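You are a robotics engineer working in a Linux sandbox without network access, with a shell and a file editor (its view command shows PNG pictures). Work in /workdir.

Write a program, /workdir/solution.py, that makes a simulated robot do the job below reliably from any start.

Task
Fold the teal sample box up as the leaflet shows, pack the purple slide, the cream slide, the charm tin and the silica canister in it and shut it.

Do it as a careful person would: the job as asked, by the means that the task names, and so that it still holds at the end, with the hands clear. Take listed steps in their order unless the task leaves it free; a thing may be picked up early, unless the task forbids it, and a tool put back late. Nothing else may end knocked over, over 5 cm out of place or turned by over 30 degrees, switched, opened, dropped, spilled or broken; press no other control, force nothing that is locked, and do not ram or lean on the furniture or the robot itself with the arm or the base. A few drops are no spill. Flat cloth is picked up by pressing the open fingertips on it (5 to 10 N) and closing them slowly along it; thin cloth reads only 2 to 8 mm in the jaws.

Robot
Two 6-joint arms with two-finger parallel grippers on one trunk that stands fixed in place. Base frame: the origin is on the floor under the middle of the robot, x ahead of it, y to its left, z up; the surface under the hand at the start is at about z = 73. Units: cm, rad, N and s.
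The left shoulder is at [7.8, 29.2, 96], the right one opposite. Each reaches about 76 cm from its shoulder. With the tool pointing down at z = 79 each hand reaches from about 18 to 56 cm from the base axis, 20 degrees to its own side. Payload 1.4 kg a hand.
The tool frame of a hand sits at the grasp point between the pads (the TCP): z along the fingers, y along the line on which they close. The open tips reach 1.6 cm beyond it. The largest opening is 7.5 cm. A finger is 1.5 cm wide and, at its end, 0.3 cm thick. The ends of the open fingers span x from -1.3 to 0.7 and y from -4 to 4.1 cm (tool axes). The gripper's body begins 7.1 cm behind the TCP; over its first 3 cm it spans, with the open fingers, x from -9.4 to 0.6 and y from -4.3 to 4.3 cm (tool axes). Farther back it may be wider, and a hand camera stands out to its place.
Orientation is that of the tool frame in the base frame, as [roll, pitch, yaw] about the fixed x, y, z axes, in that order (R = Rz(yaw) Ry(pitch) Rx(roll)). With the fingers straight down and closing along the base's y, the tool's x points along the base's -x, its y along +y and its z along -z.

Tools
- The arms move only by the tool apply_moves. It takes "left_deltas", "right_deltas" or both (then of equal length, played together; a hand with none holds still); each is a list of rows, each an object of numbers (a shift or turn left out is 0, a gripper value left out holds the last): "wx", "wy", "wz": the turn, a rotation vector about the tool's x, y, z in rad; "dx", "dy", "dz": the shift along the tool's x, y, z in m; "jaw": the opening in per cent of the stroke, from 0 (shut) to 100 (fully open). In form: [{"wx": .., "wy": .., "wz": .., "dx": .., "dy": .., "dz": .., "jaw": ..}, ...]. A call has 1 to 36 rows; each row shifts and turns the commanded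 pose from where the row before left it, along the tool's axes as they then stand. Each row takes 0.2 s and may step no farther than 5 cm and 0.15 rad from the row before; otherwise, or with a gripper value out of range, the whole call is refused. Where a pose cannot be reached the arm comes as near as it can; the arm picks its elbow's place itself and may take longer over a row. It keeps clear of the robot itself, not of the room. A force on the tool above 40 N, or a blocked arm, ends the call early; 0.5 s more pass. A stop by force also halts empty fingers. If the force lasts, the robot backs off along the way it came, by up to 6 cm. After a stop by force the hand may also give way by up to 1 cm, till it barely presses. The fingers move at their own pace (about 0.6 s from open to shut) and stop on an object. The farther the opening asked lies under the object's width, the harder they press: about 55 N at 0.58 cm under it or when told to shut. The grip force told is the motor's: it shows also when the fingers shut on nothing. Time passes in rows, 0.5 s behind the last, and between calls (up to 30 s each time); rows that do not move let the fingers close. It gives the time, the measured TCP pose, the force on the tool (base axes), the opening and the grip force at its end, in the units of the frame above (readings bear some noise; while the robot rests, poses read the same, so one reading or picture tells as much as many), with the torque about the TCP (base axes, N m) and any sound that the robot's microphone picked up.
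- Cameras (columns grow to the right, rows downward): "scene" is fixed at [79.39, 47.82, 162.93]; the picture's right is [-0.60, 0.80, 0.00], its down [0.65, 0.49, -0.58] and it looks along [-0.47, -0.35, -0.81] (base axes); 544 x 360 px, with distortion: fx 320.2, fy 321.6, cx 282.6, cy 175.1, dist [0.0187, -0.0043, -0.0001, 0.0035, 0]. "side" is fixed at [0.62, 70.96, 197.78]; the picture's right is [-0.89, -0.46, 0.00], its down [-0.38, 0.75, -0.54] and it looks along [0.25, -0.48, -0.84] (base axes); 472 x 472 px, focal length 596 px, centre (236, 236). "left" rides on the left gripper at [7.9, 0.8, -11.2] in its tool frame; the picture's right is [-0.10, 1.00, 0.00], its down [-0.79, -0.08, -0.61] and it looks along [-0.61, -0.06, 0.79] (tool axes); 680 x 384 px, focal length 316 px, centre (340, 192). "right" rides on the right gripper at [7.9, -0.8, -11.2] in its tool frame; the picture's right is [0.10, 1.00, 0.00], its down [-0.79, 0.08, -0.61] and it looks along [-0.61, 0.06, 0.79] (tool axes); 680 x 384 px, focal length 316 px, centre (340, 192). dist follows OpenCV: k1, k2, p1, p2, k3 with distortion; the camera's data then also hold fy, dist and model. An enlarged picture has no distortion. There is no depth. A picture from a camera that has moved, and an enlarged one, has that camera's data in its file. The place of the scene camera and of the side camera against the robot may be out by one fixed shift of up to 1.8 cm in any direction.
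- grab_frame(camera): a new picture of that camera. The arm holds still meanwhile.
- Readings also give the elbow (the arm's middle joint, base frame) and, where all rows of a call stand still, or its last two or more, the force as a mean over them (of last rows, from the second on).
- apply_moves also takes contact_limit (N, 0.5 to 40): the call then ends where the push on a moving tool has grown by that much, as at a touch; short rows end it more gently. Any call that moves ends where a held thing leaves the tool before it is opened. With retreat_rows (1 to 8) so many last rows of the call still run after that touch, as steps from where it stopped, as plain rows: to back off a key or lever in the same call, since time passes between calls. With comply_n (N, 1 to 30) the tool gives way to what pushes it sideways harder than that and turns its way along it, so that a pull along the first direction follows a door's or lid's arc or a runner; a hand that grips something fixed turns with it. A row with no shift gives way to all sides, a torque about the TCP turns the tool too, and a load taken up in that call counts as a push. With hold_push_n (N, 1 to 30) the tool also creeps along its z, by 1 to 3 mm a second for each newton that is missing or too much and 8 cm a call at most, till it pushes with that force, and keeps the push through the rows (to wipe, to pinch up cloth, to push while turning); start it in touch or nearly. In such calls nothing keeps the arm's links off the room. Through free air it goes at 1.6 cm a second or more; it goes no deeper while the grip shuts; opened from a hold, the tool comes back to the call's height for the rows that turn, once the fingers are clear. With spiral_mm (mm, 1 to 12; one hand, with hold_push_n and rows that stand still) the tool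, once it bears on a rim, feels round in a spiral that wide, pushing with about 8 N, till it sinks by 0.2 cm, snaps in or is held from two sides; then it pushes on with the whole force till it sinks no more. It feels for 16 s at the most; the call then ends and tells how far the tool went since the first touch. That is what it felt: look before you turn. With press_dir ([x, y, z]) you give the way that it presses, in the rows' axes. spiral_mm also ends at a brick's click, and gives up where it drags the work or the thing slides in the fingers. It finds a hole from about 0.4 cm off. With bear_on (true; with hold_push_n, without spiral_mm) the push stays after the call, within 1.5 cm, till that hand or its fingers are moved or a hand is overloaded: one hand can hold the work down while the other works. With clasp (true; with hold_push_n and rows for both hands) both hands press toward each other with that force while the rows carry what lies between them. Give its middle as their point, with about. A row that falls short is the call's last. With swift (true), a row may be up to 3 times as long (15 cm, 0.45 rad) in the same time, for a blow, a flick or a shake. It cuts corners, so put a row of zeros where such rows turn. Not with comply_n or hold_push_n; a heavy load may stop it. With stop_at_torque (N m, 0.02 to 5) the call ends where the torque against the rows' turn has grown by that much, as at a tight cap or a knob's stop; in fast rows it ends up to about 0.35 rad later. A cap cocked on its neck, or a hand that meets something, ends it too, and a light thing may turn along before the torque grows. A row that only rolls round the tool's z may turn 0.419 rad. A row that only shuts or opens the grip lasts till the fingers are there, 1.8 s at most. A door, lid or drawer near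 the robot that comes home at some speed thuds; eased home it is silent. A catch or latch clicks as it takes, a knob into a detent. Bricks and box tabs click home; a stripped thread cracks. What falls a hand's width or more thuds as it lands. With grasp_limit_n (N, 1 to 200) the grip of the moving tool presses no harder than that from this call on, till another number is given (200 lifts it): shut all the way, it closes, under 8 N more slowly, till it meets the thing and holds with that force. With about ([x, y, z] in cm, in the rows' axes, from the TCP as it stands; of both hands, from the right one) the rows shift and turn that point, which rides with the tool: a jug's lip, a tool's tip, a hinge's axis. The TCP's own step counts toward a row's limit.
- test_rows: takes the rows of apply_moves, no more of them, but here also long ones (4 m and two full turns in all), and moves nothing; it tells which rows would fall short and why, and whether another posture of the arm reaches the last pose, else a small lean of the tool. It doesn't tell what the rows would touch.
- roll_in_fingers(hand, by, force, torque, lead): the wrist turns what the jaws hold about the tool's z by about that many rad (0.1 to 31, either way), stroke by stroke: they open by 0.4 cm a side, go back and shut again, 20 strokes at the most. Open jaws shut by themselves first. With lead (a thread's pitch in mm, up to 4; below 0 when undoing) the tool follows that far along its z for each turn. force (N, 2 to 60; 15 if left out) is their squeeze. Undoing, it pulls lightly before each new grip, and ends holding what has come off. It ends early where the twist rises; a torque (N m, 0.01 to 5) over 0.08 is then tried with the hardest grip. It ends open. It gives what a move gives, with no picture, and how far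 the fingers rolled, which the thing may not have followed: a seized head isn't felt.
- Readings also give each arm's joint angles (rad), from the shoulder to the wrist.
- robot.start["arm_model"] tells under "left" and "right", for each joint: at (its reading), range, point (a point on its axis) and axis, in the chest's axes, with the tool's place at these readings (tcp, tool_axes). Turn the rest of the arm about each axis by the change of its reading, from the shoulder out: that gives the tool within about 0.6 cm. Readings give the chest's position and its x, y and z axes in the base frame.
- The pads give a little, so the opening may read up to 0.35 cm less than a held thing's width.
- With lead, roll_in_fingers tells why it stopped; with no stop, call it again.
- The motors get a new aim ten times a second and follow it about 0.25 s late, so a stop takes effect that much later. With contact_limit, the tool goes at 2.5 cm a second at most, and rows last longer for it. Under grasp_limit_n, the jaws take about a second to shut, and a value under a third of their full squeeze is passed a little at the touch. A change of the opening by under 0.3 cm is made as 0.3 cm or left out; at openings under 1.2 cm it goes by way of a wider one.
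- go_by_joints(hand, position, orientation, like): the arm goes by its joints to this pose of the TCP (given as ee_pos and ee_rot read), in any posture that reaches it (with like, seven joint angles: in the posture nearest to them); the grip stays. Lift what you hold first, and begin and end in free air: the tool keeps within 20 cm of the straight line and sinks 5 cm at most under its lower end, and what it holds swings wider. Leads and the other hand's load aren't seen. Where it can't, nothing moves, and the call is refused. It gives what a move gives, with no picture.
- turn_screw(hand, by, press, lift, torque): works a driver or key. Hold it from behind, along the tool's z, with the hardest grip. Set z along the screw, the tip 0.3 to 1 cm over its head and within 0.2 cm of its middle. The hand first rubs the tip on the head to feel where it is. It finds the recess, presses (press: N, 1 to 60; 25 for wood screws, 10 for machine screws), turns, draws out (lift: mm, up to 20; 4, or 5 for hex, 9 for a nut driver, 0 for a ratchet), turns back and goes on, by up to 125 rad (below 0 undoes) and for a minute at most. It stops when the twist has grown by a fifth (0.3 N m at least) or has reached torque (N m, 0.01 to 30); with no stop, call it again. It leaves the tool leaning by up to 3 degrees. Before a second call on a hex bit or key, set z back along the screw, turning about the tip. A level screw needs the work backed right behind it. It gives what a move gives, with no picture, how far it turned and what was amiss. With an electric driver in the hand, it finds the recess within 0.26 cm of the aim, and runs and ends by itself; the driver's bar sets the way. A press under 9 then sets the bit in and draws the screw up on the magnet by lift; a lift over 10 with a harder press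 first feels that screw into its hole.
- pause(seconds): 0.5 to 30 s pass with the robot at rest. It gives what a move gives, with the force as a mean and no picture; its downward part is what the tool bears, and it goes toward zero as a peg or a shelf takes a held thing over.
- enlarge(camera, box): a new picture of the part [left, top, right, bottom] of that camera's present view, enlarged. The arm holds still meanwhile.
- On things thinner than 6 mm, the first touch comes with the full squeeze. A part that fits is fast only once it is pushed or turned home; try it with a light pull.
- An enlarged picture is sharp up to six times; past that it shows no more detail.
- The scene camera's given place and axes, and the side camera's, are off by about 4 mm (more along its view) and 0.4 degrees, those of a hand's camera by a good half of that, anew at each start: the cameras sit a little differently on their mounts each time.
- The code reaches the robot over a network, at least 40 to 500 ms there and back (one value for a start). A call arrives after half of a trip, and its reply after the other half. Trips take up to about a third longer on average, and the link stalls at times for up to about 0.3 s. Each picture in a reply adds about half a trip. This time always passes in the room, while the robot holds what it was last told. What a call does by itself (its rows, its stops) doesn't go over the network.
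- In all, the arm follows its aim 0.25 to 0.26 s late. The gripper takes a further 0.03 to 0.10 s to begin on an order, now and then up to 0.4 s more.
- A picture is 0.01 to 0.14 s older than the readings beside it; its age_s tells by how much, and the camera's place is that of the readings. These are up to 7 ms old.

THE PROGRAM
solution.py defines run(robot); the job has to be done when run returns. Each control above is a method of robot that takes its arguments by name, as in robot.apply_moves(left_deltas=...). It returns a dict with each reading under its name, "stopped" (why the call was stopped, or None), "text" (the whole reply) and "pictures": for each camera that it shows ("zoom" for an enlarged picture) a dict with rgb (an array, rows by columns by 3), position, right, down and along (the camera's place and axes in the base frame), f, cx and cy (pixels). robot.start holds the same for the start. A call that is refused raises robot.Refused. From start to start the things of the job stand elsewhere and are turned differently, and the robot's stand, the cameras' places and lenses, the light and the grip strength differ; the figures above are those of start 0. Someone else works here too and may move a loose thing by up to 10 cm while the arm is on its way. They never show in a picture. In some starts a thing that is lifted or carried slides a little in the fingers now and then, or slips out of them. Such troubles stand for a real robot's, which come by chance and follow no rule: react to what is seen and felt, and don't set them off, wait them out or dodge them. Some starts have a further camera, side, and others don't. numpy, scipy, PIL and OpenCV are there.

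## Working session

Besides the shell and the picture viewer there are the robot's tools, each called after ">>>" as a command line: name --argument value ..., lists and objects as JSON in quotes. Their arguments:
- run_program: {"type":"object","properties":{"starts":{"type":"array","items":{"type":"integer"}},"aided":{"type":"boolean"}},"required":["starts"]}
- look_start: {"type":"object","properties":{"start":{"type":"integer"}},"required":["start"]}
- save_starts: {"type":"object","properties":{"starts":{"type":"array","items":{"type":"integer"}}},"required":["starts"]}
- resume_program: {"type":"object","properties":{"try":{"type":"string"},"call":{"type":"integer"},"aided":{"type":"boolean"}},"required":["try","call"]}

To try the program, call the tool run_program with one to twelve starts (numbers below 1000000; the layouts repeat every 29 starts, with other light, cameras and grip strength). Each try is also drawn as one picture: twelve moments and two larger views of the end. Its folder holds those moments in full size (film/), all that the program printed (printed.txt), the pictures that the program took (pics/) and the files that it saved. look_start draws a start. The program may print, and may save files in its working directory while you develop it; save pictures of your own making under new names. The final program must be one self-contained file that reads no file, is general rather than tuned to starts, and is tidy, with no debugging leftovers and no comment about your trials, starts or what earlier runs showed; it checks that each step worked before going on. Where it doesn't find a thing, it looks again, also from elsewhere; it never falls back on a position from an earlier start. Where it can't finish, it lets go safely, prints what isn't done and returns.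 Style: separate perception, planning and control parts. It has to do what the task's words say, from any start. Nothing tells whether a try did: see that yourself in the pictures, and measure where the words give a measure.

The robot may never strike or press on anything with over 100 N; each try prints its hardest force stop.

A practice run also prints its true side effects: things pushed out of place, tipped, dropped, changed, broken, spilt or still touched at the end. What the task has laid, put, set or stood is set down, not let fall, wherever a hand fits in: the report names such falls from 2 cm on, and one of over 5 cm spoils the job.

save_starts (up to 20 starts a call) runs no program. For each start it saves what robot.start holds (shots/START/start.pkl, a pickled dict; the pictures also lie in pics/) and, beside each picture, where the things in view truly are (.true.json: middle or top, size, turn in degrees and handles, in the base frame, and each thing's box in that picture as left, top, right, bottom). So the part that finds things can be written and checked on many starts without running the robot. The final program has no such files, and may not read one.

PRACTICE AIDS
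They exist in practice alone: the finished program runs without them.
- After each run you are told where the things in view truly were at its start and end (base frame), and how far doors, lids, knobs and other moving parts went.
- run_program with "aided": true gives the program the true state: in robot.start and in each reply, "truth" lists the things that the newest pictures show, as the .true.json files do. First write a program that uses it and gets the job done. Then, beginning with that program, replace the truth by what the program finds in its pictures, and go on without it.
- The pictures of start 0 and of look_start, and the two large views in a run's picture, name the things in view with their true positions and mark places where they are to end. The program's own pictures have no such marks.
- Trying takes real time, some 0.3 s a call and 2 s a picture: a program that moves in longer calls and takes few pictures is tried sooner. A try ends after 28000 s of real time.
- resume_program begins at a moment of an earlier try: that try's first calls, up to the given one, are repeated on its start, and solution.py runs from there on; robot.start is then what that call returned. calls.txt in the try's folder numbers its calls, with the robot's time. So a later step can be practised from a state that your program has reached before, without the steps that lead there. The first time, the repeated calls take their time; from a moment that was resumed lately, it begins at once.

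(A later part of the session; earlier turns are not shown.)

View /workdir/tmp/a.png

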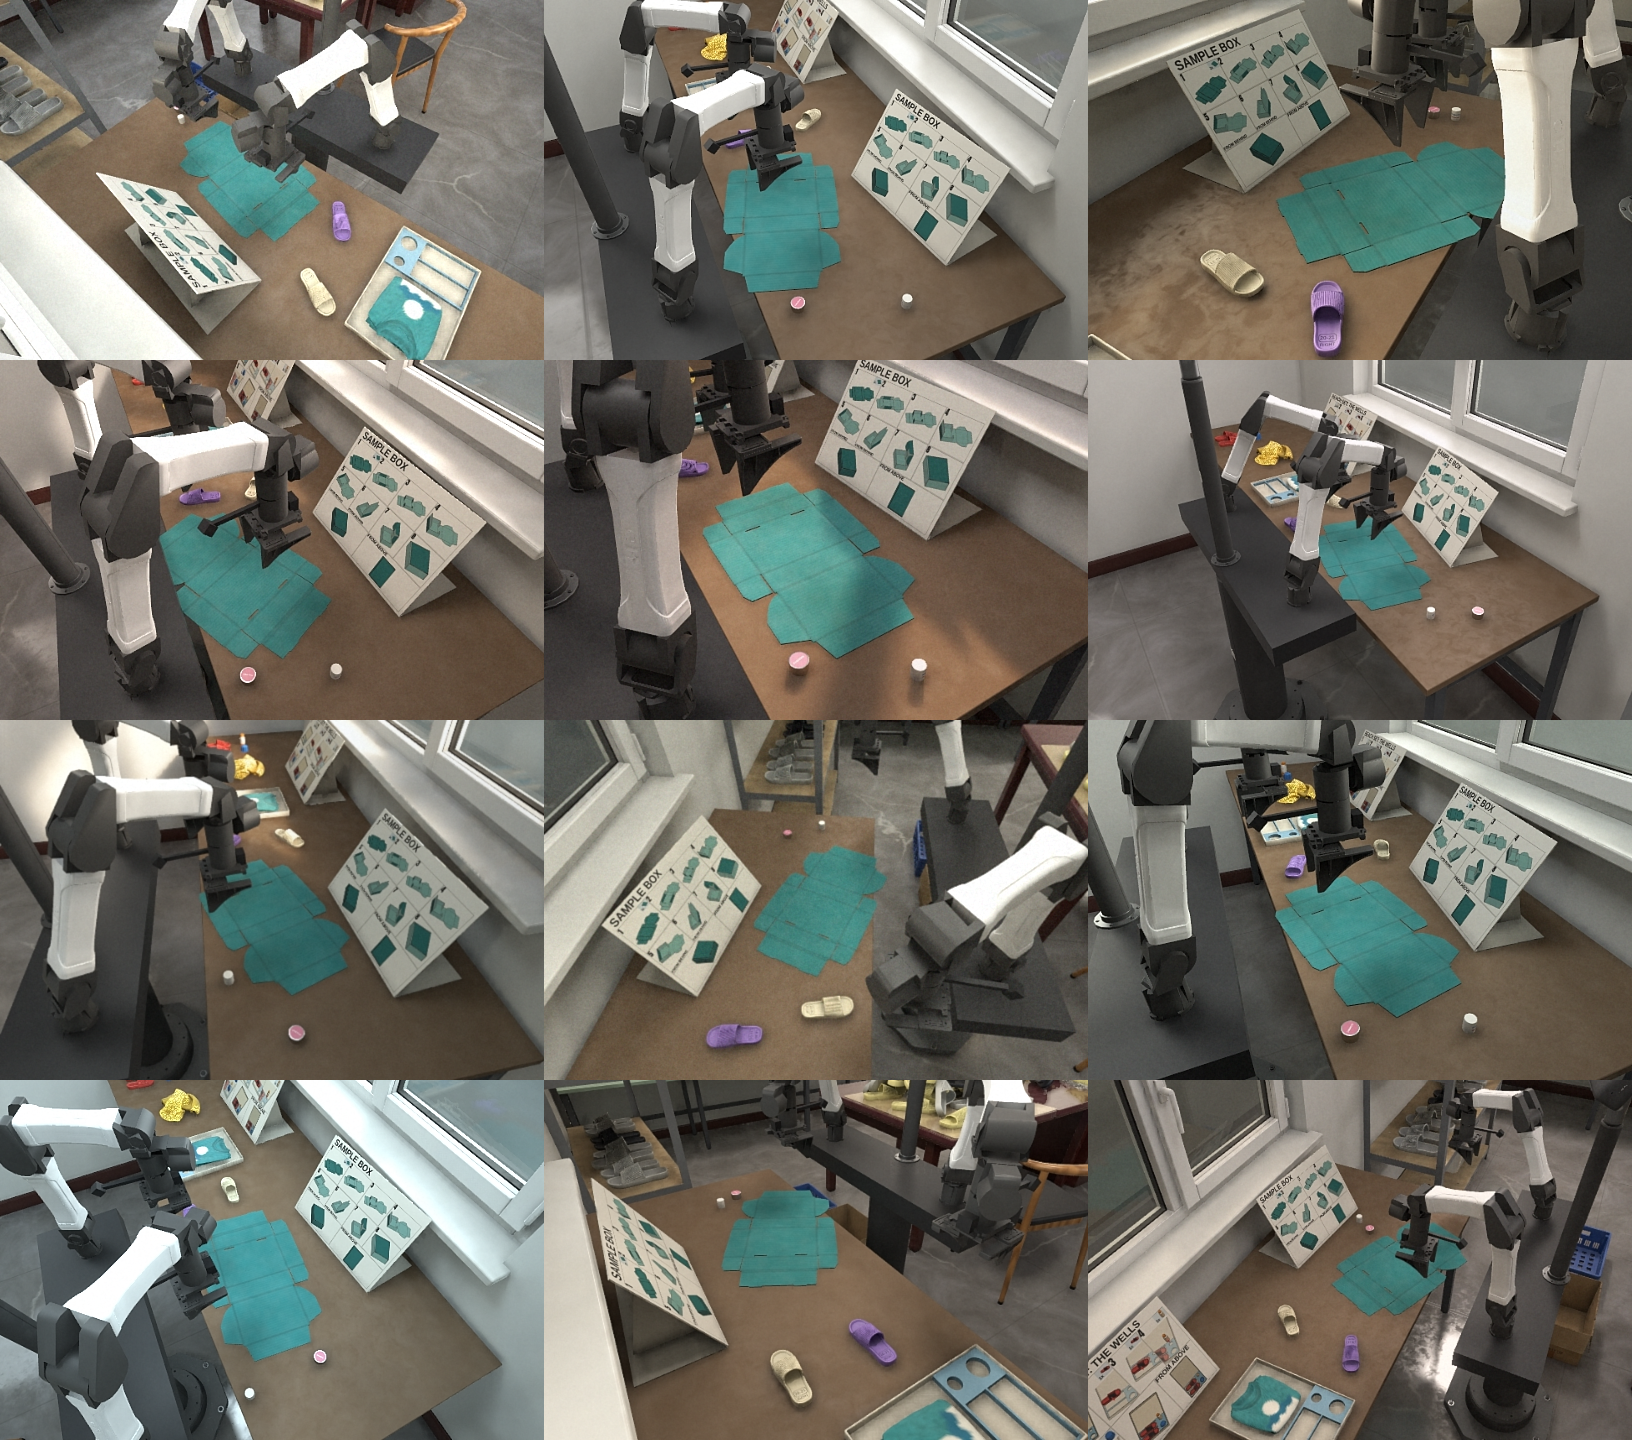

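```bash
cd /workdir; cat > solution.py <<'E'
import numpy as np
from PIL import Image
def run(robot):
    print([m for m in dir(robot) if not m.startswith('_')])
    for i,b in enumerate([[70,10,270,200],[80,30,170,110],[150,20,250,100],[100,90,190,180],[160,60,250,150],[170,130,440,290]]):
        r=robot.enlarge(camera='scene',box=b)
        print({k:v for k,v in r.items() if k!='pictures'})
        p=r['pictures']['zoom']
        print({k:(v if k!='rgb' else v.shape) for k,v in p.items()})
        Image.fromarray(p['rgb']).save(f'z{i}.png')
    print(robot.start.get('truth'))
E
```

```text
(no output)
```

>>> run_program --starts '[2]' --aided true

```text
start 2: the program ran to its end; ended at 3 s after 6 calls; force stops 0; side effects: none; picture: runs/003_start2/film.png
truly, at the start (base frame, cm): teal sample box middle [40.6, 3.1, 73.1], turned 144.0 degrees; purple slide middle [34.3, 33.4, 75.2], turned -147.0 degrees; teal sample box inside top [40.5, 3.0, 73.3], turned 144.0 degrees; cream slide middle [53.7, 33.9, 75.2], turned 83.0 degrees; charm tin middle [46.5, -37.5, 74.1], turned -114.0 degrees; silica canister middle [40.7, -39.0, 74.5], turned -165.0 degrees; teal sample box left lid wing middle [38.4, -21.2, 73.1], turned to 0.0 degrees (shut 90.0, open 0.0); teal sample box lid middle [28.5, -13.7, 73.1], turned to -0.0 degrees (shut 90.0, open 0.0); teal sample box left back ear middle [45.7, -13.2, 73.1], turned to 0.0 degrees (shut 90.0, open 0.0); teal sample box back wall middle [34.4, -5.5, 73.1], turned to -0.0 degrees (shut 90.0, open 0.0); teal sample box right side middle [29.6, 11.1, 73.1], turned to 0.0 degrees (shut 90.0, open 0.0); teal sample box lid flap middle [22.9, -21.5, 73.1], turned to -0.0 degrees (shut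 90.0, open 0.0); teal sample box right front ear middle [35.6, 19.4, 73.1], turned to -0.0 degrees (shut 90.0, open 0.0); teal sample box right back ear middle [23.6, 2.8, 73.1], turned to 0.0 degrees (shut 90.0, open 0.0); teal sample box front wall middle [46.9, 11.7, 73.1], turned to -0.0 degrees (shut 90.0, open 0.0); teal sample box left side middle [51.7, -4.9, 73.1], turned to 0.0 degrees (shut 90.0, open 0.0)
truly, at the end (base frame, cm): teal sample box middle [40.6, 3.1, 73.1], turned 144.0 degrees; purple slide middle [34.3, 33.4, 75.2], turned -147.0 degrees; teal sample box inside top [40.5, 3.0, 73.3], turned 144.0 degrees; cream slide middle [53.7, 33.9, 75.2], turned 83.0 degrees; charm tin middle [46.5, -37.5, 74.1], turned -114.0 degrees; silica canister middle [40.7, -39.0, 74.5], turned -165.0 degrees; teal sample box left lid wing middle [38.4, -21.2, 73.1], turned to 0.0 degrees (shut 90.0, open 0.0); teal sample box lid middle [28.5, -13.7, 73.1], turned to -0.0 degrees (shut 90.0, open 0.0); teal sample box left back ear middle [45.7, -13.2, 73.1], turned to 0.0 degrees (shut 90.0, open 0.0); teal sample box back wall middle [34.4, -5.5, 73.1], turned to -0.0 degrees (shut 90.0, open 0.0); teal sample box right side middle [29.6, 11.1, 73.1], turned to 0.0 degrees (shut 90.0, open 0.0); teal sample box lid flap middle [22.9, -21.5, 73.1], turned to -0.0 degrees (shut 90.0, open 0.0); teal sample box right front ear middle [35.6, 19.4, 73.1], turned to -0.0 degrees (shut 90.0, open 0.0); teal sample box right back ear middle [23.6, 2.8, 73.1], turned to 0.0 degrees (shut 90.0, open 0.0); teal sample box front wall middle [46.9, 11.7, 73.1], turned to -0.0 degrees (shut 90.0, open 0.0); teal sample box left side middle [51.7, -4.9, 73.1], turned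 to 0.0 degrees (shut 90.0, open 0.0)
truly, parts that move: teal sample box left lid wing turns from 90 (shut) to 0 (open) degrees: 0 at the start, 0 to 0 on the way, 0 at the end; teal sample box lid turns from 90 (shut) to 0 (open) degrees: -0 at the start, -0 to -0 on the way, -0 at the end; teal sample box left back ear turns from 90 (shut) to 0 (open) degrees: 0 at the start, 0 to 0 on the way, 0 at the end; teal sample box back wall turns from 90 (shut) to 0 (open) degrees: -0 at the start, -0 to -0 on the way, -0 at the end; teal sample box right side turns from 90 (shut) to 0 (open) degrees: 0 at the start, 0 to 0 on the way, 0 at the end; teal sample box lid flap turns from 90 (shut) to 0 (open) degrees: -0 at the start, -0 to -0 on the way, -0 at the end; teal sample box right front ear turns from 90 (shut) to 0 (open) degrees: -0 at the start, -0 to -0 on the way, -0 at the end; teal sample box right back ear turns from 90 (shut) to 0 (open) degrees: 0 at the start, 0 to 0 on the way, 0 at the end
l sample box inside', 'top': [40.5, 3.0, 73.3], 'size': [18.6, 11.6], 'yaw': 144.0}, {'name': 'cream slide', 'centre': [53.7, 33.9, 75.2], 'size': [5.3, 13.4, 4.4], 'yaw': 83.0, 'tilt': 0, 'foot_top_z': [73.0, 77.4]}, {'name': 'charm tin', 'centre': [46.5, -37.5, 74.1], 'size': [3.5, 3.5, 2.2], 'yaw': -114.0, 'tilt': 0, 'foot_top_z': [73.0, 75.2]}, {'name': 'silica canister', 'centre': [40.7, -39.0, 74.5], 'size': [2.4, 2.4, 3.0], 'yaw': -165.0, 'tilt': 0, 'foot_top_z': [73.0, 76.0]}, {'name': 'teal sample box left lid wing', 'centre': [38.4, -21.2, 73.1], 'handles': [[39.2, -23.6, 73.1]], 'moves': 'turns', 'axis': [-0.59, -0.81, 0.0], 'pivot': [36.8, -19.7, 73.1], 'now': 0.0, 'shut_open': [90.0, 0.0]}, {'name': 'teal sample box lid', 'centre': [28.5, -13.7, 73.1],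 'moves': 'turns', 'axis': [-0.81, 0.59, 0.0], 'pivot': [32.7, -7.9, 73.1], 'now': -0.0, 'shut_open': [90.0, 0.0]}, {'name': 'teal sample box left back ear', 'centre': [45.7, -13.2, 73.1], 'handles': [[43.4, -14.3, 73.1]], 'moves': 'turns', 'axis': [-0.81, 0.59, 0.0], 'pivot': [47.4, -10.8, 73.1], 'now': 0.0, 'shut_open': [90.0, 0.0]}, {'name': 'teal sample box back wall', 'centre': [34.4, -5.5, 73.1], 'moves': 'turns', 'axis': [-0.81, 0.59, 0.0], 'pivot': [36.2, -3.1, 73.1], 'now': -0.0, 'shut_open': [90.0, 0.0]}, {'name': 'teal sample box right side', 'centre': [29.6, 11.1, 73.1], 'moves': 'turns', 'axis': [0.59, 0.81, 0.0], 'pivot': [32.0, 9.4, 73.1], 'now': 0.0, 'shut_open': [90.0, 0.0]}, {'name': 'teal sample box lid flap', 'centre': [22.9, -21.5, 73.1], 'handles': [[21.8, -22.9, 73.1]], 'moves': 'turns', 'axis': [-0.81, 0.59, 0.0], 'pivot': [24.3, -19.5, 73.1], 'now': -0.0, 'shut_open': [90.0, 0.0]}, {'name': 'teal sample box right front ear', 'centre': [35.6, 19.4, 73.1], 'handles': [[37.3, 21.0, 73.1]], 'moves': 'turns', 'axis': [0.81, -0.59, 0.0], 'pivot': [33.9, 17.1, 73.1], 'now': -0.0, 'shut_open': [90.0, 0.0]}, {'name': 'teal sample box right back ear', 'centre': [23.6, 2.8, 73.1], 'handles': [[22.6, 0.7, 73.1]], 'moves': 'turns', 'axis': [-0.81, 0.59, 0.0], 'pivot': [25.3, 5.2, 73.1], 'now': 0.0, 'shut_open': [90.0, 0.0]}, {'name': 'teal sample box front wall', 'centre': [46.9, 11.7, 73.1], 'moves': 'turns', 'axis': [0.81, -0.59, 0.0], 'pivot': [45.1, 9.3, 73.1], 'now': -0.0, 'shut_open': [90.0, 0.0]}, {'name': 'teal sample box left side', 'centre': [51.7, -4.9, 73.1], 'moves': 'turns', 'axis': [-0.59, -0.81, 0.0], 'pivot': [49.3, -3.1, 73.1], 'now': 0.0, 'shut_open': [90.0, 0.0]}]
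```

```bash
cd /workdir; ls -R runs/003_start2; head -c 2500 runs/003_start2/printed.txt; cat runs/003_start2/calls.txt
```

```text
runs/003_start2:
calls.txt
film
film.png
pics
printed.txt
solution.py
z0.png
z1.png
z2.png
z3.png
z4.png
z5.png

runs/003_start2/film:
00_0s.png
01_0s.png
02_0s.png
03_0s.png
04_0s.png
05_0s.png
06_3s.png
07_3s.png
08_3s.png
09_3s.png
10_3s.png
11_3s.png

runs/003_start2/pics:
000_left.json
000_left.png
000_right.json
000_right.png
000_scene.json
000_scene.png
000_side.json
000_side.png
001_zoom.json
001_zoom.png
002_zoom.json
002_zoom.png
003_zoom.json
003_zoom.png
004_zoom.json
004_zoom.png
005_zoom.json
005_zoom.png
006_zoom.json
006_zoom.png
['Refused', 'start']
{'stopped': None, 'text': '1.90 times; it has an f, cx and cy of its own', '1.90 times; it has an f, cx and cy of its own': '', 'truth': [{'name': 'teal sample box', 'centre': [40.6, 3.1, 73.1], 'size': [21.3, 15.3, 0.3], 'yaw': 144.0, 'tilt': 0, 'foot_top_z': [73.0, 73.3]}, {'name': 'purple slide', 'centre': [34.3, 33.4, 75.2], 'size': [5.3, 13.4, 4.4], 'yaw': -147.0, 'tilt': 0, 'foot_top_z': [73.0, 77.4]}, {'name': 'teal sample box inside', 'top': [40.5, 3.0, 73.3], 'size': [18.6, 11.6], 'yaw': 144.0}, {'name': 'cream slide', 'centre': [53.7, 33.9, 75.2], 'size': [5.3, 13.4, 4.4], 'yaw': 83.0, 'tilt': 0, 'foot_top_z': [73.0, 77.4]}, {'name': 'charm tin', 'centre': [46.5, -37.5, 74.1], 'size': [3.5, 3.5, 2.2], 'yaw': -114.0, 'tilt': 0, 'foot_top_z': [73.0, 75.2]}, {'name': 'silica canister', 'centre': [40.7, -39.0, 74.5], 'size': [2.4, 2.4, 3.0], 'yaw': -165.0, 'tilt': 0, 'foot_top_z': [73.0, 76.0]}, {'name': 'teal sample box left lid wing', 'centre': [38.4, -21.2, 73.1], 'handles': [[39.2, -23.6, 73.1]], 'moves': 'turns', 'axis': [-0.59, -0.81, 0.0], 'pivot': [36.8, -19.7, 73.1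], 'now': 0.0, 'shut_open': [90.0, 0.0]}, {'name': 'teal sample box lid', 'centre': [28.5, -13.7, 73.1], 'moves': 'turns', 'axis': [-0.81, 0.59, 0.0], 'pivot': [32.7, -7.9, 73.1], 'now': -0.0, 'shut_open': [90.0, 0.0]}, {'name': 'teal sample box left back ear', 'centre': [45.7, -13.2, 73.1], 'handles': [[43.4, -14.3, 73.1]], 'moves': 'turns', 'axis': [-0.81, 0.59, 0.0], 'pivot': [47.4, -10.8, 73.1], 'now': 0.0, 'shut_open': [90.0, 0.0]}, {'name': 'teal sample box back wall', 'centre': [34.4, -5.5, 73.1], 'moves': 'turns', 'axis': [-0.81, 0.59, 0.0], 'pivot': [36.2, -3.1, 73.1], 'now': -0.0, 'shut_open': [90.0, 0.0]}, {'name': 'teal sample box right side', 'centre': [29.6, 11.1, 73.1], 'moves': 'turns', 'axis': [0.59, 0.81, 0.0], 'pivot': [32.0, 9.4, 73.1], 'now': 0.0, 'shut_open': [90.0, 0.0]}, {'name': 'teal sample box lid flap', 'centre': [22.9, -21.5, 73.1], 'handles': [[21.8, -22.9, 73.1]], 'moves': 'turns', 'axis': [-0.81, 0.59, 0.0], 'pivot': [24.3, -19.5, 73.1], 'now': -0.0, 'shut_open': [90.0, 0.0]}, {'name': 'teal sample box right front ear', 'centre': [35.6, 19.4, 73.1], 'handles': [[37.3, 21.0, 73.1]], 'moves': 'turns', 'axis': [0.81, -0.59, 0.0], 'pivot': [33.9, 17.1, 73.1], 'now': -0.0, 'shut_open': [90.0, 0.0]}, {'name': 'teal sample box right back ear', 'centre': [23.6, 2.8, 73.1], 'handles': [[22.6, 0.7, 73.1]], 'moves': 'turns', 'axis': [-0.81,1 0.2 s enlarge
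2 0.7 s enlarge
3 1.2 s enlarge
4 1.6 s enlarge
5 2.2 s enlarge
6 2.7 s enlarge
```

```bash
cd /workdir; python3 -c "
from PIL import Image
ims=[Image.open(f'runs/003_start2/z{s}.png') for s in range(6)]
print([i.size for i in ims])
W=Image.new('RGB',(1700,1300))
x=y=0
for i,m in enumerate(ims[1:5]):
    m=m.resize((int(m.width*1.6),int(m.height*1.6)),Image.LANCZOS); W.paste(m,(850*(i%2),650*(i//2)))
W.save('tmp/a.png')
"
```

```text
[(544, 358), (544, 358), (544, 358), (544, 358), (544, 358), (544, 358)]
```

View /workdir/tmp/a.png

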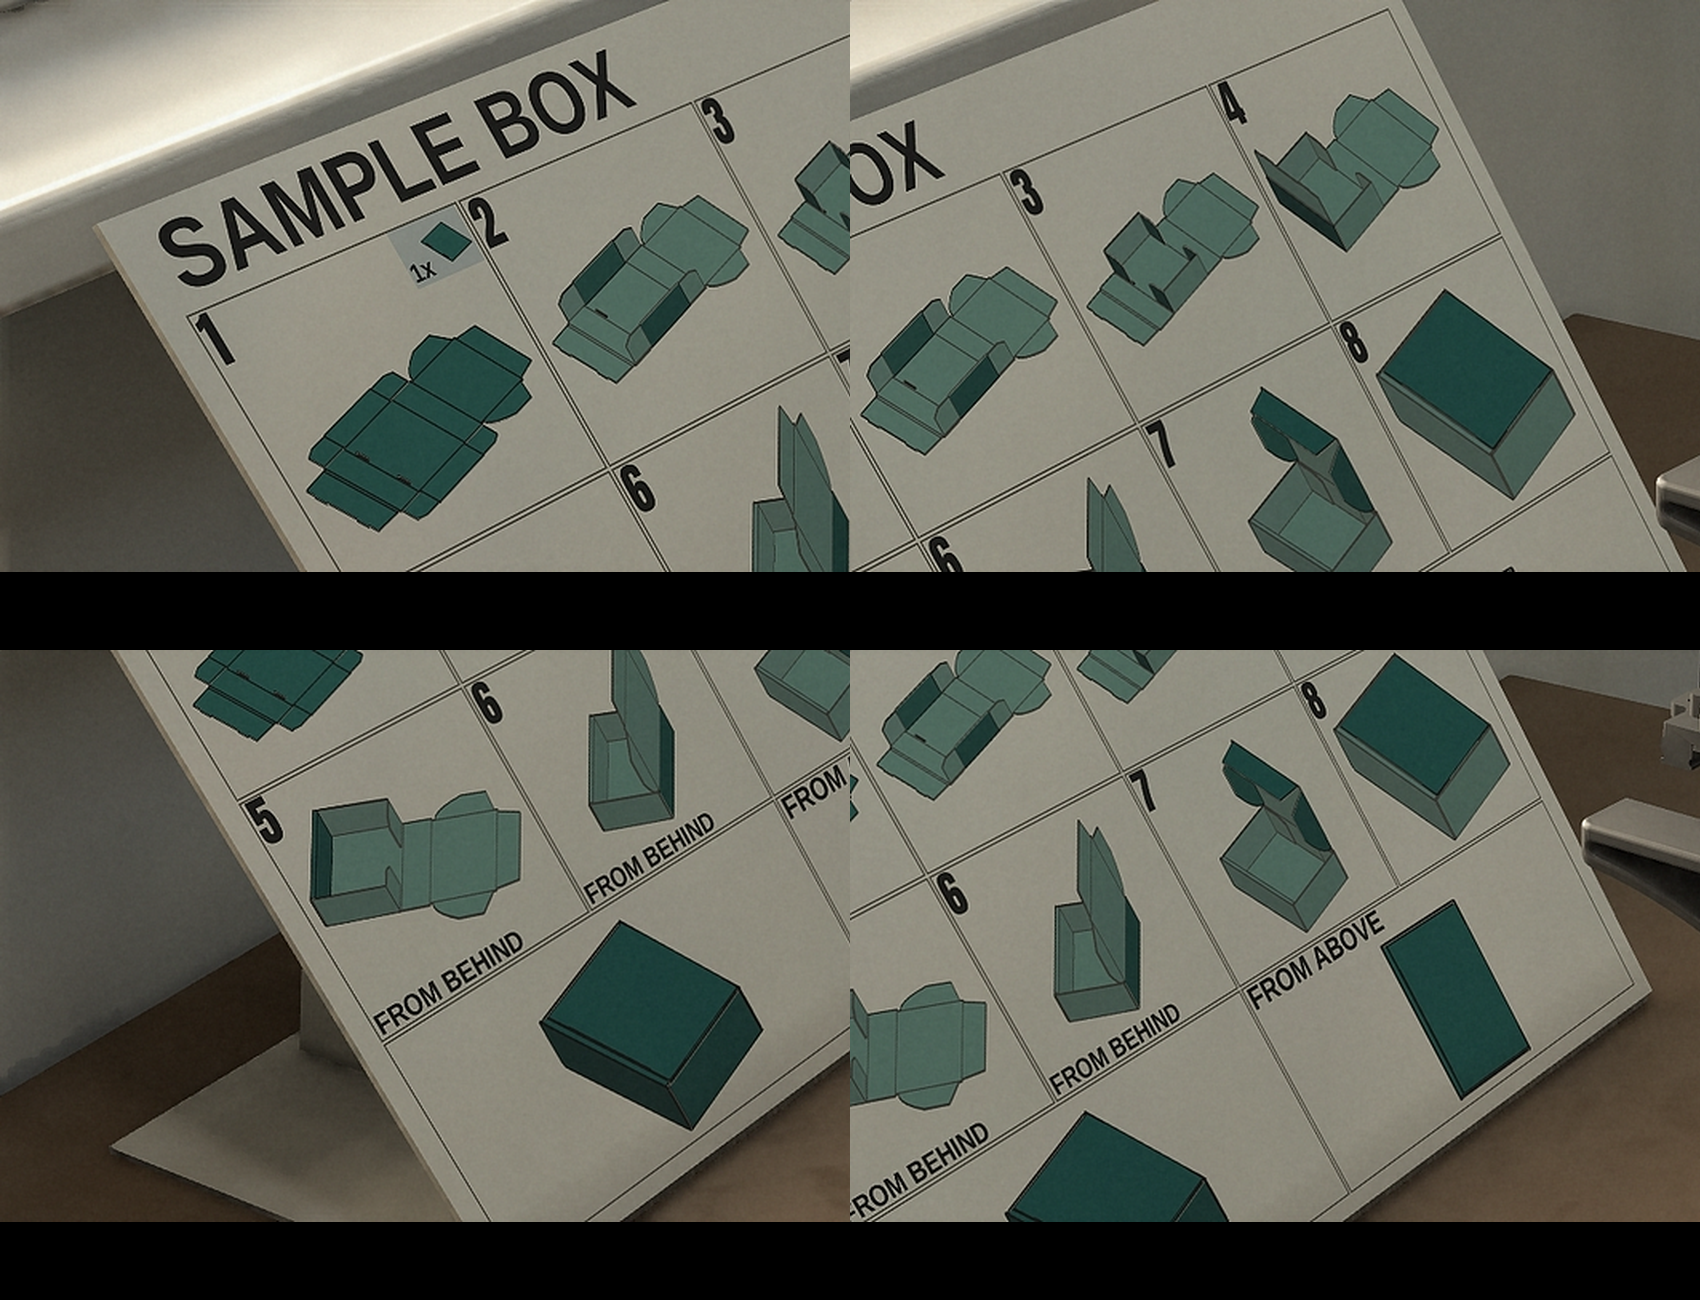

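View /workdir/runs/003_start2/z5.png

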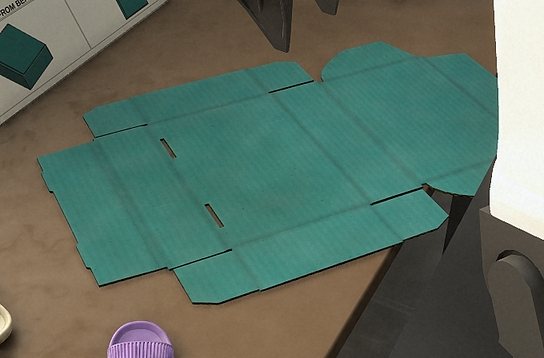

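```bash
cd /workdir; mkdir -p dev; cat > dev/x0.py <<'E'
import numpy as np, pickle, math
from scipy.spatial.transform import Rotation as Rot
LOG=[]
def pose(r,h):
    T=np.eye(4); T[:3,:3]=Rot.from_euler('xyz',r[h+'_ee_rot']).as_matrix(); T[:3,3]=r[h+'_ee_pos']; return T
def mk(p,R):
    T=np.eye(4); T[:3,:3]=R; T[:3,3]=p; return T
def rows(A,B,step=3.0,turn=0.12,n=None):
    rv=Rot.from_matrix(A[:3,:3].T@B[:3,:3]).as_rotvec()
    n=n or max(1,math.ceil(np.linalg.norm(B[:3,3]-A[:3,3])/step),math.ceil(np.linalg.norm(rv)/turn))
    out=[];P=A
    for i in range(1,n+1):
        Q=mk(A[:3,3]+(B[:3,3]-A[:3,3])*i/n,A[:3,:3]@Rot.from_rotvec(rv*i/n).as_matrix())
        D=np.linalg.inv(P)@Q; w=Rot.from_matrix(D[:3,:3]).as_rotvec(); d=D[:3,3]/100
        out.append(dict(dx=d[0],dy=d[1],dz=d[2],wx=w[0],wy=w[1],wz=w[2])); P=Q
    return [{k:float(v) for k,v in o.items()} for o in out]
DOWN=np.diag([-1.,1,-1])
def run(robot):
    r=robot.start
    def show(tag,r,h='left'):
        LOG.append((tag,r))
        print(tag,r['time_s'],r[h+'_ee_pos'],r[h+'_ee_rot'],r[h+'_ft_force'],r['stopped'],list(r.get('pictures',{})))
    show('start',r)
    C=pose(r,'left')
    r=robot.apply_moves(left_deltas=[{}]); show('zero',r); print(r['text'])
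    r=robot.apply_moves(left_deltas=[{}]); show('zero',r)
    for i in range(4):
        r=robot.apply_moves(left_deltas=[{'dz':-0.02}]); show('up2',r)
    for i in range(4):
        r=robot.apply_moves(left_deltas=[{'dz':0.02}]); show('dn2',r)
    for i in range(5):
        r=robot.apply_moves(left_deltas=[{'dy':0.002}]); show('y+.2',r)
    for i in range(5):
        r=robot.apply_moves(left_deltas=[{'dy':-0.002}]); show('y-.2',r)
    for i in range(5):
        r=robot.apply_moves(left_deltas=[{'dx':0.002}]); show('x+.2',r)
    for i in range(5):
        r=robot.apply_moves(left_deltas=[{'dx':-0.002}]); show('x-.2',r)
    t=robot.test_rows(left_deltas=[{'dx':-0.5}]); print(t['text'])
    r=robot.pause(seconds=1); show('pause',r)
    pickle.dump(LOG,open('log.pkl','wb'))
E
cp dev/x0.py solution.py
```

```text
(no output)
```

>>> run_program --starts '[4]'

```text
start 4: the program ran to its end; ended at 25 s after 32 calls; force stops 0; side effects: none; picture: runs/004_start4/film.png
truly, at the start (base frame, cm): teal sample box middle [41.2, 5.8, 73.1], turned -179.0 degrees; purple slide middle [29.1, 44.7, 75.2], turned -108.0 degrees; teal sample box inside top [41.2, 5.6, 73.3], turned -179.0 degrees; cream slide middle [52.5, 45.4, 75.2], turned 34.0 degrees; charm tin middle [26.9, -25.5, 74.1], turned 13.0 degrees; silica canister middle [43.0, -36.8, 74.5], turned 57.0 degrees; teal sample box inner wall middle [41.0, 22.9, 73.1], turned to -0.0 degrees (shut 90.0, open 0.0); teal sample box right front ear middle [27.5, 15.8, 73.1], turned to -0.0 degrees (shut 90.0, open 0.0); teal sample box wall top middle [41.0, 19.7, 73.1], turned to -0.0 degrees (shut 90.0, open 0.0); teal sample box front wall middle [41.1, 16.4, 73.1], turned to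 -0.0 degrees (shut 90.0, open 0.0); teal sample box right side middle [27.6, 5.6, 73.1], turned to 0.0 degrees (shut 90.0, open 0.0); teal sample box right back ear middle [27.8, -4.7, 73.1], turned to 0.0 degrees (shut 90.0, open 0.0); teal sample box right lid wing middle [29.1, -15.5, 73.1], turned to 0.0 degrees (shut 90.0, open 0.0); teal sample box left front ear middle [54.7, 16.2, 73.1], turned to -0.0 degrees (shut 90.0, open 0.0); teal sample box back wall middle [41.4, -4.8, 73.1], turned to -0.0 degrees (shut 90.0, open 0.0); teal sample box lid middle [41.5, -14.9, 73.1], turned to -0.0 degrees (shut 90.0, open 0.0)
truly, at the end (base frame, cm): teal sample box middle [41.2, 5.8, 73.1], turned -179.0 degrees; purple slide middle [29.1, 44.7, 75.2], turned -108.0 degrees; teal sample box inside top [41.2, 5.6, 73.3], turned -179.0 degrees; cream slide middle [52.5, 45.4, 75.2], turned 34.0 degrees; charm tin middle [26.9, -25.5, 74.1], turned 13.0 degrees; silica canister middle [43.0, -36.8, 74.5], turned 57.0 degrees; teal sample box inner wall middle [41.0, 22.9, 73.1], turned to -0.0 degrees (shut 90.0, open 0.0); teal sample box right front ear middle [27.5, 15.8, 73.1], turned to -0.0 degrees (shut 90.0, open 0.0); teal sample box wall top middle [41.0, 19.7, 73.1], turned to -0.0 degrees (shut 90.0, open 0.0); teal sample box front wall middle [41.1, 16.4, 73.1], turned to -0.0 degrees (shut 90.0, open 0.0); teal sample box right side middle [27.6, 5.6, 73.1], turned to 0.0 degrees (shut 90.0, open 0.0); teal sample box right back ear middle [27.8, -4.7, 73.1], turned to 0.0 degrees (shut 90.0, open 0.0); teal sample box right lid wing middle [29.1, -15.5, 73.1], turned to 0.0 degrees (shut 90.0, open 0.0); teal sample box left front ear middle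 [54.7, 16.2, 73.1], turned to -0.0 degrees (shut 90.0, open 0.0); teal sample box back wall middle [41.4, -4.8, 73.1], turned to -0.0 degrees (shut 90.0, open 0.0); teal sample box lid middle [41.5, -14.9, 73.1], turned to -0.0 degrees (shut 90.0, open 0.0)
truly, parts that move: teal sample box inner wall turns from 90 (shut) to 0 (open) degrees: -0 at the start, -0 to -0 on the way, -0 at the end; teal sample box right front ear turns from 90 (shut) to 0 (open) degrees: -0 at the start, -0 to -0 on the way, -0 at the end; teal sample box wall top turns from 90 (shut) to 0 (open) degrees: -0 at the start, -0 to -0 on the way, -0 at the end; teal sample box front wall turns from 90 (shut) to 0 (open) degrees: -0 at the start, -0 to -0 on the way, -0 at the end; teal sample box right side turns from 90 (shut) to 0 (open) degrees: 0 at the start, 0 to 0 on the way, 0 at the end; teal sample box right back ear turns from 90 (shut) to 0 (open) degrees: 0 at the start, 0 to 0 on the way, 0 at the end; teal sample box right lid wing turns from 90 (shut) to 0 (open) degrees: 0 at the start, 0 to 0 on the way, 0 at the end; teal sample box left front ear turns from 90 (shut) to 0 (open) degrees: -0 at the start, -0 to -0 on the way, -0 at the end
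.138, 0.008, -3.141] [-0.2, -0.1, -0.4] None []
up2 2.3 [32.78, 22.16, 95.81] [3.141, 0.002, 3.142] [-1.4, 0.5, -2.0] None []
up2 3.1 [32.82, 22.17, 97.8] [-3.14, 0.002, 3.142] [-0.4, -0.1, -1.1] None []
up2 3.9 [32.83, 22.24, 99.9] [-3.14, 0.005, -3.14] [-1.3, -0.3, -1.9] None []
up2 4.6 [32.75, 22.26, 102.07] [-3.138, 0.012, -3.14] [-3.3, -0.1, -3.2] None []
dn2 5.4 [32.77, 22.19, 100.12] [-3.14, 0.005, -3.141] [1.3, 0.4, 0.8] None []
dn2 6.2 [32.92, 22.22, 98.21] [-3.14, 0.005, -3.14] [2.0, -0.5, 1.2] None []
dn2 7.0 [32.96, 22.25, 96.24] [-3.138, 0.011, -3.14] [2.3, -2.3, 1.3] None []
dn2 7.7 [33.07, 22.19, 94.34] [-3.138, 0.014, -3.14] [-0.5, 0.4, 0.7] None []
y+.2 8.5 [33.03, 22.31, 94.33] [-3.138, 0.012, -3.14] [-0.2, -0.3, 0.8] None []
y+.2 9.3 [32.97, 22.55, 94.24] [-3.14, 0.009, -3.14] [2.6, -2.1, 1.8] None []
y+.2 10.0 [32.88, 22.75, 94.16] [-3.14, 0.005, -3.14] [0.8, -0.5, 0.8] None []
y+.2 10.8 [32.89, 22.88, 94.15] [-3.14, 0.003, -3.142] [1.4, -0.8, 0.6] None []
y+.2 11.6 [32.88, 23.09, 94.13] [-3.14, 0.003, -3.142] [1.3, 0.0, 1.0] None []
y-.2 12.3 [32.86, 23.01, 94.1] [-3.141, 0.003, 3.14] [0.8, -0.7, -0.2] None []
y-.2 13.1 [32.85, 22.91, 94.11] [-3.141, 0.002, 3.14] [-1.4, -0.1, -0.1] None []
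y-.2 13.9 [32.79, 22.71, 94.1] [-3.14, 0.003, 3.138] [-0.9, 0.3, -1.3] None []
y-.2 14.7 [32.76, 22.5, 94.09] [-3.14, 0.003, 3.14] [0.0, 1.2, 0.2] None []
y-.2 15.4 [32.76, 22.26, 94.11] [-3.14, 0.003, 3.14] [-1.0, 0.5, -1.3] None []
x+.2 16.2 [32.72, 22.19, 94.11] [-3.14, 0.005, 3.14] [2.5, 0.0, 1.0] None []
x+.2 17.0 [32.49, 22.21, 94.07] [-3.14, 0.003, 3.14] [2.0, 0.3, 1.9] None []
x+.2 17.8 [32.29, 22.16, 94.15] [-3.14, 0.003, 3.14] [2.2, -0.6, 0.1] None []
x+.2 18.6 [32.18, 22.15, 94.18] [-3.14, 0.005, 3.14] [2.2, 0.6, 1.6] None []
x+.2 19.3 [31.89, 22.23, 94.13] [-3.14, 0.003, 3.14] [2.0, -0.2, -0.3] None []
x-.2 20.1 [31.88, 22.25, 94.12] [-3.14, 0.002, 3.14] [-0.7, -0.2, 0.0] None []
x-.2 20.9 [32.14, 22.2, 94.24] [-3.138, 0.008, 3.14] [-1.3, 0.5, -0.3] None []
x-.2 21.6 [32.28, 22.22, 94.14] [-3.14, 0.005, -3.141] [-1.1, 0.4, -1.0] None []
x-.2 22.4 [32.55, 22.22, 94.2] [-3.138, 0.009, -3.14] [-1.7, -0.3, -0.3] None []
x-.2 23.2 [32.87, 22.15, 94.19] [-3.138, 0.01, -3.141] [-3.6, 0.3, -0.5] None []
left hand would fall short: row 1 (row 1: joint 4 at its end (1 is at the shoulder); short by 34.8 cm and 0.0 rad; no clear posture reaches the last pose from here)
pause 24.8 [32.88, 22.13, 94.19] [-3.138, 0.01, -3.141] [-1.9, 0.3, -0.4] None []
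```

```bash
cd /workdir; cat > dev/base.py <<'E'
import numpy as np, pickle, math, cv2
from scipy.spatial.transform import Rotation as Rot
from PIL import Image
def pose(r,h):
    T=np.eye(4); T[:3,:3]=Rot.from_euler('xyz',r[h+'_ee_rot']).as_matrix(); T[:3,3]=r[h+'_ee_pos']; return T
def mk(p=(0,0,0),R=None):
    T=np.eye(4); T[:3,3]=p
    if R is not None: T[:3,:3]=R
    return T
def rv(axis,deg):
    a=np.array(axis,float); return Rot.from_rotvec(a/np.linalg.norm(a)*math.radians(deg)).as_matrix()
def unit(v):
    v=np.array(v,float); return v/np.linalg.norm(v)
def frame(z,x):
    z=unit(z); x=np.array(x,float); x=unit(x-z*(x@z)); return np.stack([x,np.cross(z,x),z],1)
def interp(A,B,s):
    w=Rot.from_matrix(A[:3,:3].T@B[:3,:3]).as_rotvec()
    return mk(A[:3,3]+(B[:3,3]-A[:3,3])*s,A[:3,:3]@Rot.from_rotvec(w*s).as_matrix())
def nsteps(A,B,step,turn):
    w=Rot.from_matrix(A[:3,:3].T@B[:3,:3]).magnitude()
    return max(1,math.ceil(np.linalg.norm(B[:3,3]-A[:3,3])/step-1e-6),math.ceil(w/turn-1e-6))
def row(P,Q):
    D=np.linalg.inv(P)@Q; w=Rot.from_matrix(D[:3,:3]).as_rotvec(); d=D[:3,3]/100
    return {k:float(v) for k,v in zip(('dx','dy','dz','wx','wy','wz'),(*d,*w))}
DOWN=np.diag([-1.,1,-1])
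class Bot:
    def __init__(s,robot):
        s.robot=robot; s.r=robot.start; s.cmd={h:pose(s.r,h) for h in('left','right')}; s.log=[]; s.n=0
    def note(s,tag,r):
        s.n+=1
        s.log.append(dict(tag=tag,n=s.n,cmd={h:c.copy() for h,c in s.cmd.items()},r={k:v for k,v in r.items() if k!='pictures'},
            pics={c:{k:v for k,v in p.items() if k!='rgb'} for c,p in r.get('pictures',{}).items()}))
    def save(s): pickle.dump(s.log,open('log.pkl','wb'))
    def go(s,left=None,right=None,step=3.0,turn=0.12,jaw=None,tag='go',still=0,**kw):
        goals={h:(g if isinstance(g,list) else [g]) for h,g in(('left',left),('right',right)) if g is not None}
        paths={}
        for h,gs in goals.items():
            P=s.cmd[h]; out=[]
            for G in gs:
                n=nsteps(P,G,step,turn); out+=[interp(P,G,(i+1)/n) for i in range(n)]; P=G
            paths[h]=out+[P]*still
        n=max(len(p) for p in paths.values())
        for h in paths: paths[h]+=[paths[h][-1]]*(n-len(paths[h]))
        for a in range(0,n,36):
            args={}
            for h,p in paths.items():
                seq=[s.cmd[h]]+p[a:a+36]
                rows=[row(x,y) for x,y in zip(seq,seq[1:])]
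                if jaw is not None and a==0: rows[0]['jaw']=float(jaw[h] if isinstance(jaw,dict) else jaw)
                args[h+'_deltas']=rows; s.cmd[h]=seq[-1]
            s.r=s.robot.apply_moves(**args,**kw); s.note(tag,s.r)
            if s.r['stopped']:
                for h in paths: s.cmd[h]=pose(s.r,h)
                break
        return s.r
    def grab(s,cam,tag=''):
        r=s.robot.grab_frame(camera=cam); s.note('grab '+tag,r); p=r['pictures'][cam]
        if tag: pickle.dump((p,r.get('truth'),{k:v for k,v in s.r.items() if k!='pictures'}),open(f'{tag}.pkl','wb'))
        return p
    def zoom(s,cam,box,tag=''):
        r=s.robot.enlarge(camera=cam,box=[int(v) for v in box]); s.note('zoom '+tag,r); p=r['pictures']['zoom']
        if tag: pickle.dump((p,r.get('truth'),{k:v for k,v in s.r.items() if k!='pictures'}),open(f'{tag}.pkl','wb'))
        return p
def project(p,X):
    X=np.atleast_2d(X)-p['position']; z=X@p['along']; x=X@p['right']/z; y=X@p['down']/z
    if 'dist' in p:
        k1,k2,p1,p2,k3=p['dist']; r2=x*x+y*y; k=1+k1*r2+k2*r2**2+k3*r2**3
        x,y=x*k+2*p1*x*y+p2*(r2+2*x*x),y*k+p1*(r2+2*y*y)+2*p2*x*y
    return np.stack([p['f']*x+p['cx'],p.get('fy',p['f'])*y+p['cy']],1)
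def boxaround(p,X,rad):
    u,v=project(p,X)[0]; d=(np.array(X)-p['position'])@p['along']; h=rad*p['f']/d
    H,W=p['rgb'].shape[:2]; w=h*W/H
    return [max(0,u-w),max(0,v-h),min(W,u+w),min(H,v+h)]
E
cat > dev/x1.py <<'E'
def run(robot):
    b=Bot(robot); sc=robot.start['pictures']['scene']; print(sc['position'])
    L=b.cmd['left'].copy()
    # right hand in front of the left camera and the scene camera
    b.go(left=mk([30,35,105],DOWN))
    P=np.array([40,-22,92.])
    v=unit(P+[0,0,5]-sc['position'])
    z=unit(np.array([0,0,-1.])-v*(-v[2]))
    for i,(x,jaw) in enumerate([(np.cross(v,z),100),(np.cross(v,z),0),(-v,0),(-v,100)]):
        if x[0]>0 and i<2: x=-x
        R=frame(z,x)
        r=b.go(right=mk(P,R),jaw=jaw,still=3); print(r['stopped'],r['right_ee_pos'],r['right_joint angles'],np.degrees(Rot.from_matrix(R.T@pose(r,'right')[:3,:3]).magnitude()))
        b.zoom('scene',boxaround(sc,P-R[:,2]*7-R[:,0]*2,14),f'g{i}')
        b.zoom('scene',boxaround(sc,P-R[:,2]*3-R[:,0]*2,6),f'h{i}')
        b.grab('right',f'w{i}')
    # camera looking straight down on the blank
    b.go(right=mk([30,-35,105],DOWN))
    R=rv([0,1,0],20)@DOWN
    for i,p in enumerate([[37,10,100],[37,-8,100]]):
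        r=b.go(left=mk(p,R),jaw=100,still=2); print(r['stopped'],r['left_ee_pos'],r['left_joint angles'])
        b.grab('left',f't{i}')
    b.save()
E
cat > mk.sh <<'E'
#!/bin/bash
cd /workdir; cat "$@" > solution.py; python3 -m py_compile solution.py
E
chmod +x mk.sh; ./mk.sh dev/base.py dev/x1.py
```

```text
(no output)
```

>>> run_program --starts '[4]' --aided true

```text
start 4: the program ran to its end; ended at 17 s after 22 calls; force stops 0; side effects: none; picture: runs/005_start4/film.png
truly, at the start (base frame, cm): teal sample box middle [41.2, 5.8, 73.1], turned -179.0 degrees; purple slide middle [29.1, 44.7, 75.2], turned -108.0 degrees; teal sample box inside top [41.2, 5.6, 73.3], turned -179.0 degrees; cream slide middle [52.5, 45.4, 75.2], turned 34.0 degrees; charm tin middle [26.9, -25.5, 74.1], turned 13.0 degrees; silica canister middle [43.0, -36.8, 74.5], turned 57.0 degrees; teal sample box inner wall middle [41.0, 22.9, 73.1], turned to -0.0 degrees (shut 90.0, open 0.0); teal sample box right front ear middle [27.5, 15.8, 73.1], turned to -0.0 degrees (shut 90.0, open 0.0); teal sample box wall top middle [41.0, 19.7, 73.1], turned to -0.0 degrees (shut 90.0, open 0.0); teal sample box front wall middle [41.1, 16.4, 73.1], turned to -0.0 degrees (shut 90.0, open 0.0); teal sample box right side middle [27.6, 5.6, 73.1], turned to 0.0 degrees (shut 90.0, open 0.0); teal sample box right back ear middle [27.8, -4.7, 73.1], turned to 0.0 degrees (shut 90.0, open 0.0); teal sample box right lid wing middle [29.1, -15.5, 73.1], turned to 0.0 degrees (shut 90.0, open 0.0); teal sample box left front ear middle [54.7, 16.2, 73.1], turned to -0.0 degrees (shut 90.0, open 0.0); teal sample box back wall middle [41.4, -4.8, 73.1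], turned to -0.0 degrees (shut 90.0, open 0.0); teal sample box lid middle [41.5, -14.9, 73.1], turned to -0.0 degrees (shut 90.0, open 0.0)
truly, at the end (base frame, cm): teal sample box middle [41.2, 5.8, 73.1], turned -179.0 degrees; purple slide middle [29.1, 44.7, 75.2], turned -108.0 degrees; teal sample box inside top [41.2, 5.6, 73.3], turned -179.0 degrees; cream slide middle [52.5, 45.4, 75.2], turned 34.0 degrees; charm tin middle [26.9, -25.5, 74.1], turned 13.0 degrees; silica canister middle [43.0, -36.8, 74.5], turned 57.0 degrees; teal sample box right front ear middle [27.5, 15.8, 73.1], turned to -0.0 degrees (shut 90.0, open 0.0); teal sample box front wall middle [41.1, 16.4, 73.1], turned to -0.0 degrees (shut 90.0, open 0.0); teal sample box wall top middle [41.0, 19.7, 73.1], turned to -0.0 degrees (shut 90.0, open 0.0); teal sample box inner wall middle [41.0, 22.9, 73.1], turned to -0.0 degrees (shut 90.0, open 0.0); teal sample box right side middle [27.6, 5.6, 73.1], turned to 0.0 degrees (shut 90.0, open 0.0); teal sample box right lid wing middle [29.1, -15.5, 73.1], turned to 0.0 degrees (shut 90.0, open 0.0); teal sample box lid flap middle [41.7, -24.6, 73.1], turned to -0.0 degrees (shut 90.0, open 0.0); teal sample box lid middle [41.5, -14.9, 73.1], turned to -0.0 degrees (shut 90.0, open 0.0); teal sample box right back ear middle [27.8, -4.7, 73.1], turned to 0.0 degrees (shut 90.0, open 0.0); teal sample box left front ear middle [54.7, 16.2, 73.1], turned to -0.0 degrees (shut 90.0, open 0.0)
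truly, parts that move: teal sample box inner wall turns from 90 (shut) to 0 (open) degrees: -0 at the start, -0 to -0 on the way, -0 at the end; teal sample box right front ear turns from 90 (shut) to 0 (open) degrees: -0 at the start, -0 to -0 on the way, -0 at the end; teal sample box wall top turns from 90 (shut) to 0 (open) degrees: -0 at the start, -0 to -0 on the way, -0 at the end; teal sample box front wall turns from 90 (shut) to 0 (open) degrees: -0 at the start, -0 to -0 on the way, -0 at the end; teal sample box right side turns from 90 (shut) to 0 (open) degrees: 0 at the start, 0 to 0 on the way, 0 at the end; teal sample box right back ear turns from 90 (shut) to 0 (open) degrees: 0 at the start, 0 to 0 on the way, 0 at the end; teal sample box right lid wing turns from 90 (shut) to 0 (open) degrees: 0 at the start, 0 to 0 on the way, 0 at the end; teal sample box left front ear turns from 90 (shut) to 0 (open) degrees: -0 at the start, -0 to -0 on the way, -0 at the end
[  7.03 -67.79 140.27]
None [29.72, -10.64, 98.69] [0.627, 0.374, 0.0, 1.37, 1.527, 1.649, 0.777] 39.412531216455754
None [29.77, -10.63, 98.63] [0.628, 0.377, 0.0, 1.367, 1.529, 1.655, 0.782] 39.06494554527523
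None [29.77, -10.63, 98.43] [0.801, 0.408, 0.0, 1.354, 1.532, 1.634, -0.611] 38.35774077724605
None [29.72, -10.67, 98.51] [0.799, 0.405, 0.0, 1.358, 1.532, 1.634, -0.614] 38.47262812506184
None [31.24, 30.3, 102.58] [-0.01, 0.131, 0.0, 1.51, 1.529, 1.571, -0.01]
None [31.06, 16.32, 102.24] [0.429, 0.234, 0.0, 1.398, 1.529, 1.562, 0.428]
```

```bash
cd /workdir; cat > dev/mont.py <<'E'
import sys,pickle,glob
from PIL import Image,ImageDraw
def load(f):
    if f.endswith('.pkl'): return Image.fromarray(pickle.load(open(f,'rb'))[0]['rgb'])
    return Image.open(f).convert('RGB')
cols=int(sys.argv[1]); w=int(sys.argv[2]); fs=sys.argv[3:]
ims=[load(f) for f in fs]; ims=[m.resize((w,int(m.height*w/m.width)),Image.LANCZOS) for m in ims]
rows=[ims[i:i+cols] for i in range(0,len(ims),cols)]
W=Image.new('RGB',(w*cols,sum(max(m.height for m in r) for r in rows))); y=0;k=0
for r in rows:
    for i,m in enumerate(r):
        W.paste(m,(i*w,y)); ImageDraw.Draw(W).text((i*w+3,y+3),fs[k].split('/')[-1][:-4],fill=(255,255,0)); k+=1
    y+=max(m.height for m in r)
W.save('/workdir/tmp/a.png')
E
cd runs/005_start4; python3 ../../dev/mont.py 2 680 w0.pkl w1.pkl t0.pkl t1.pkl g0.pkl g2.pkl
```

```text
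(no output)
```

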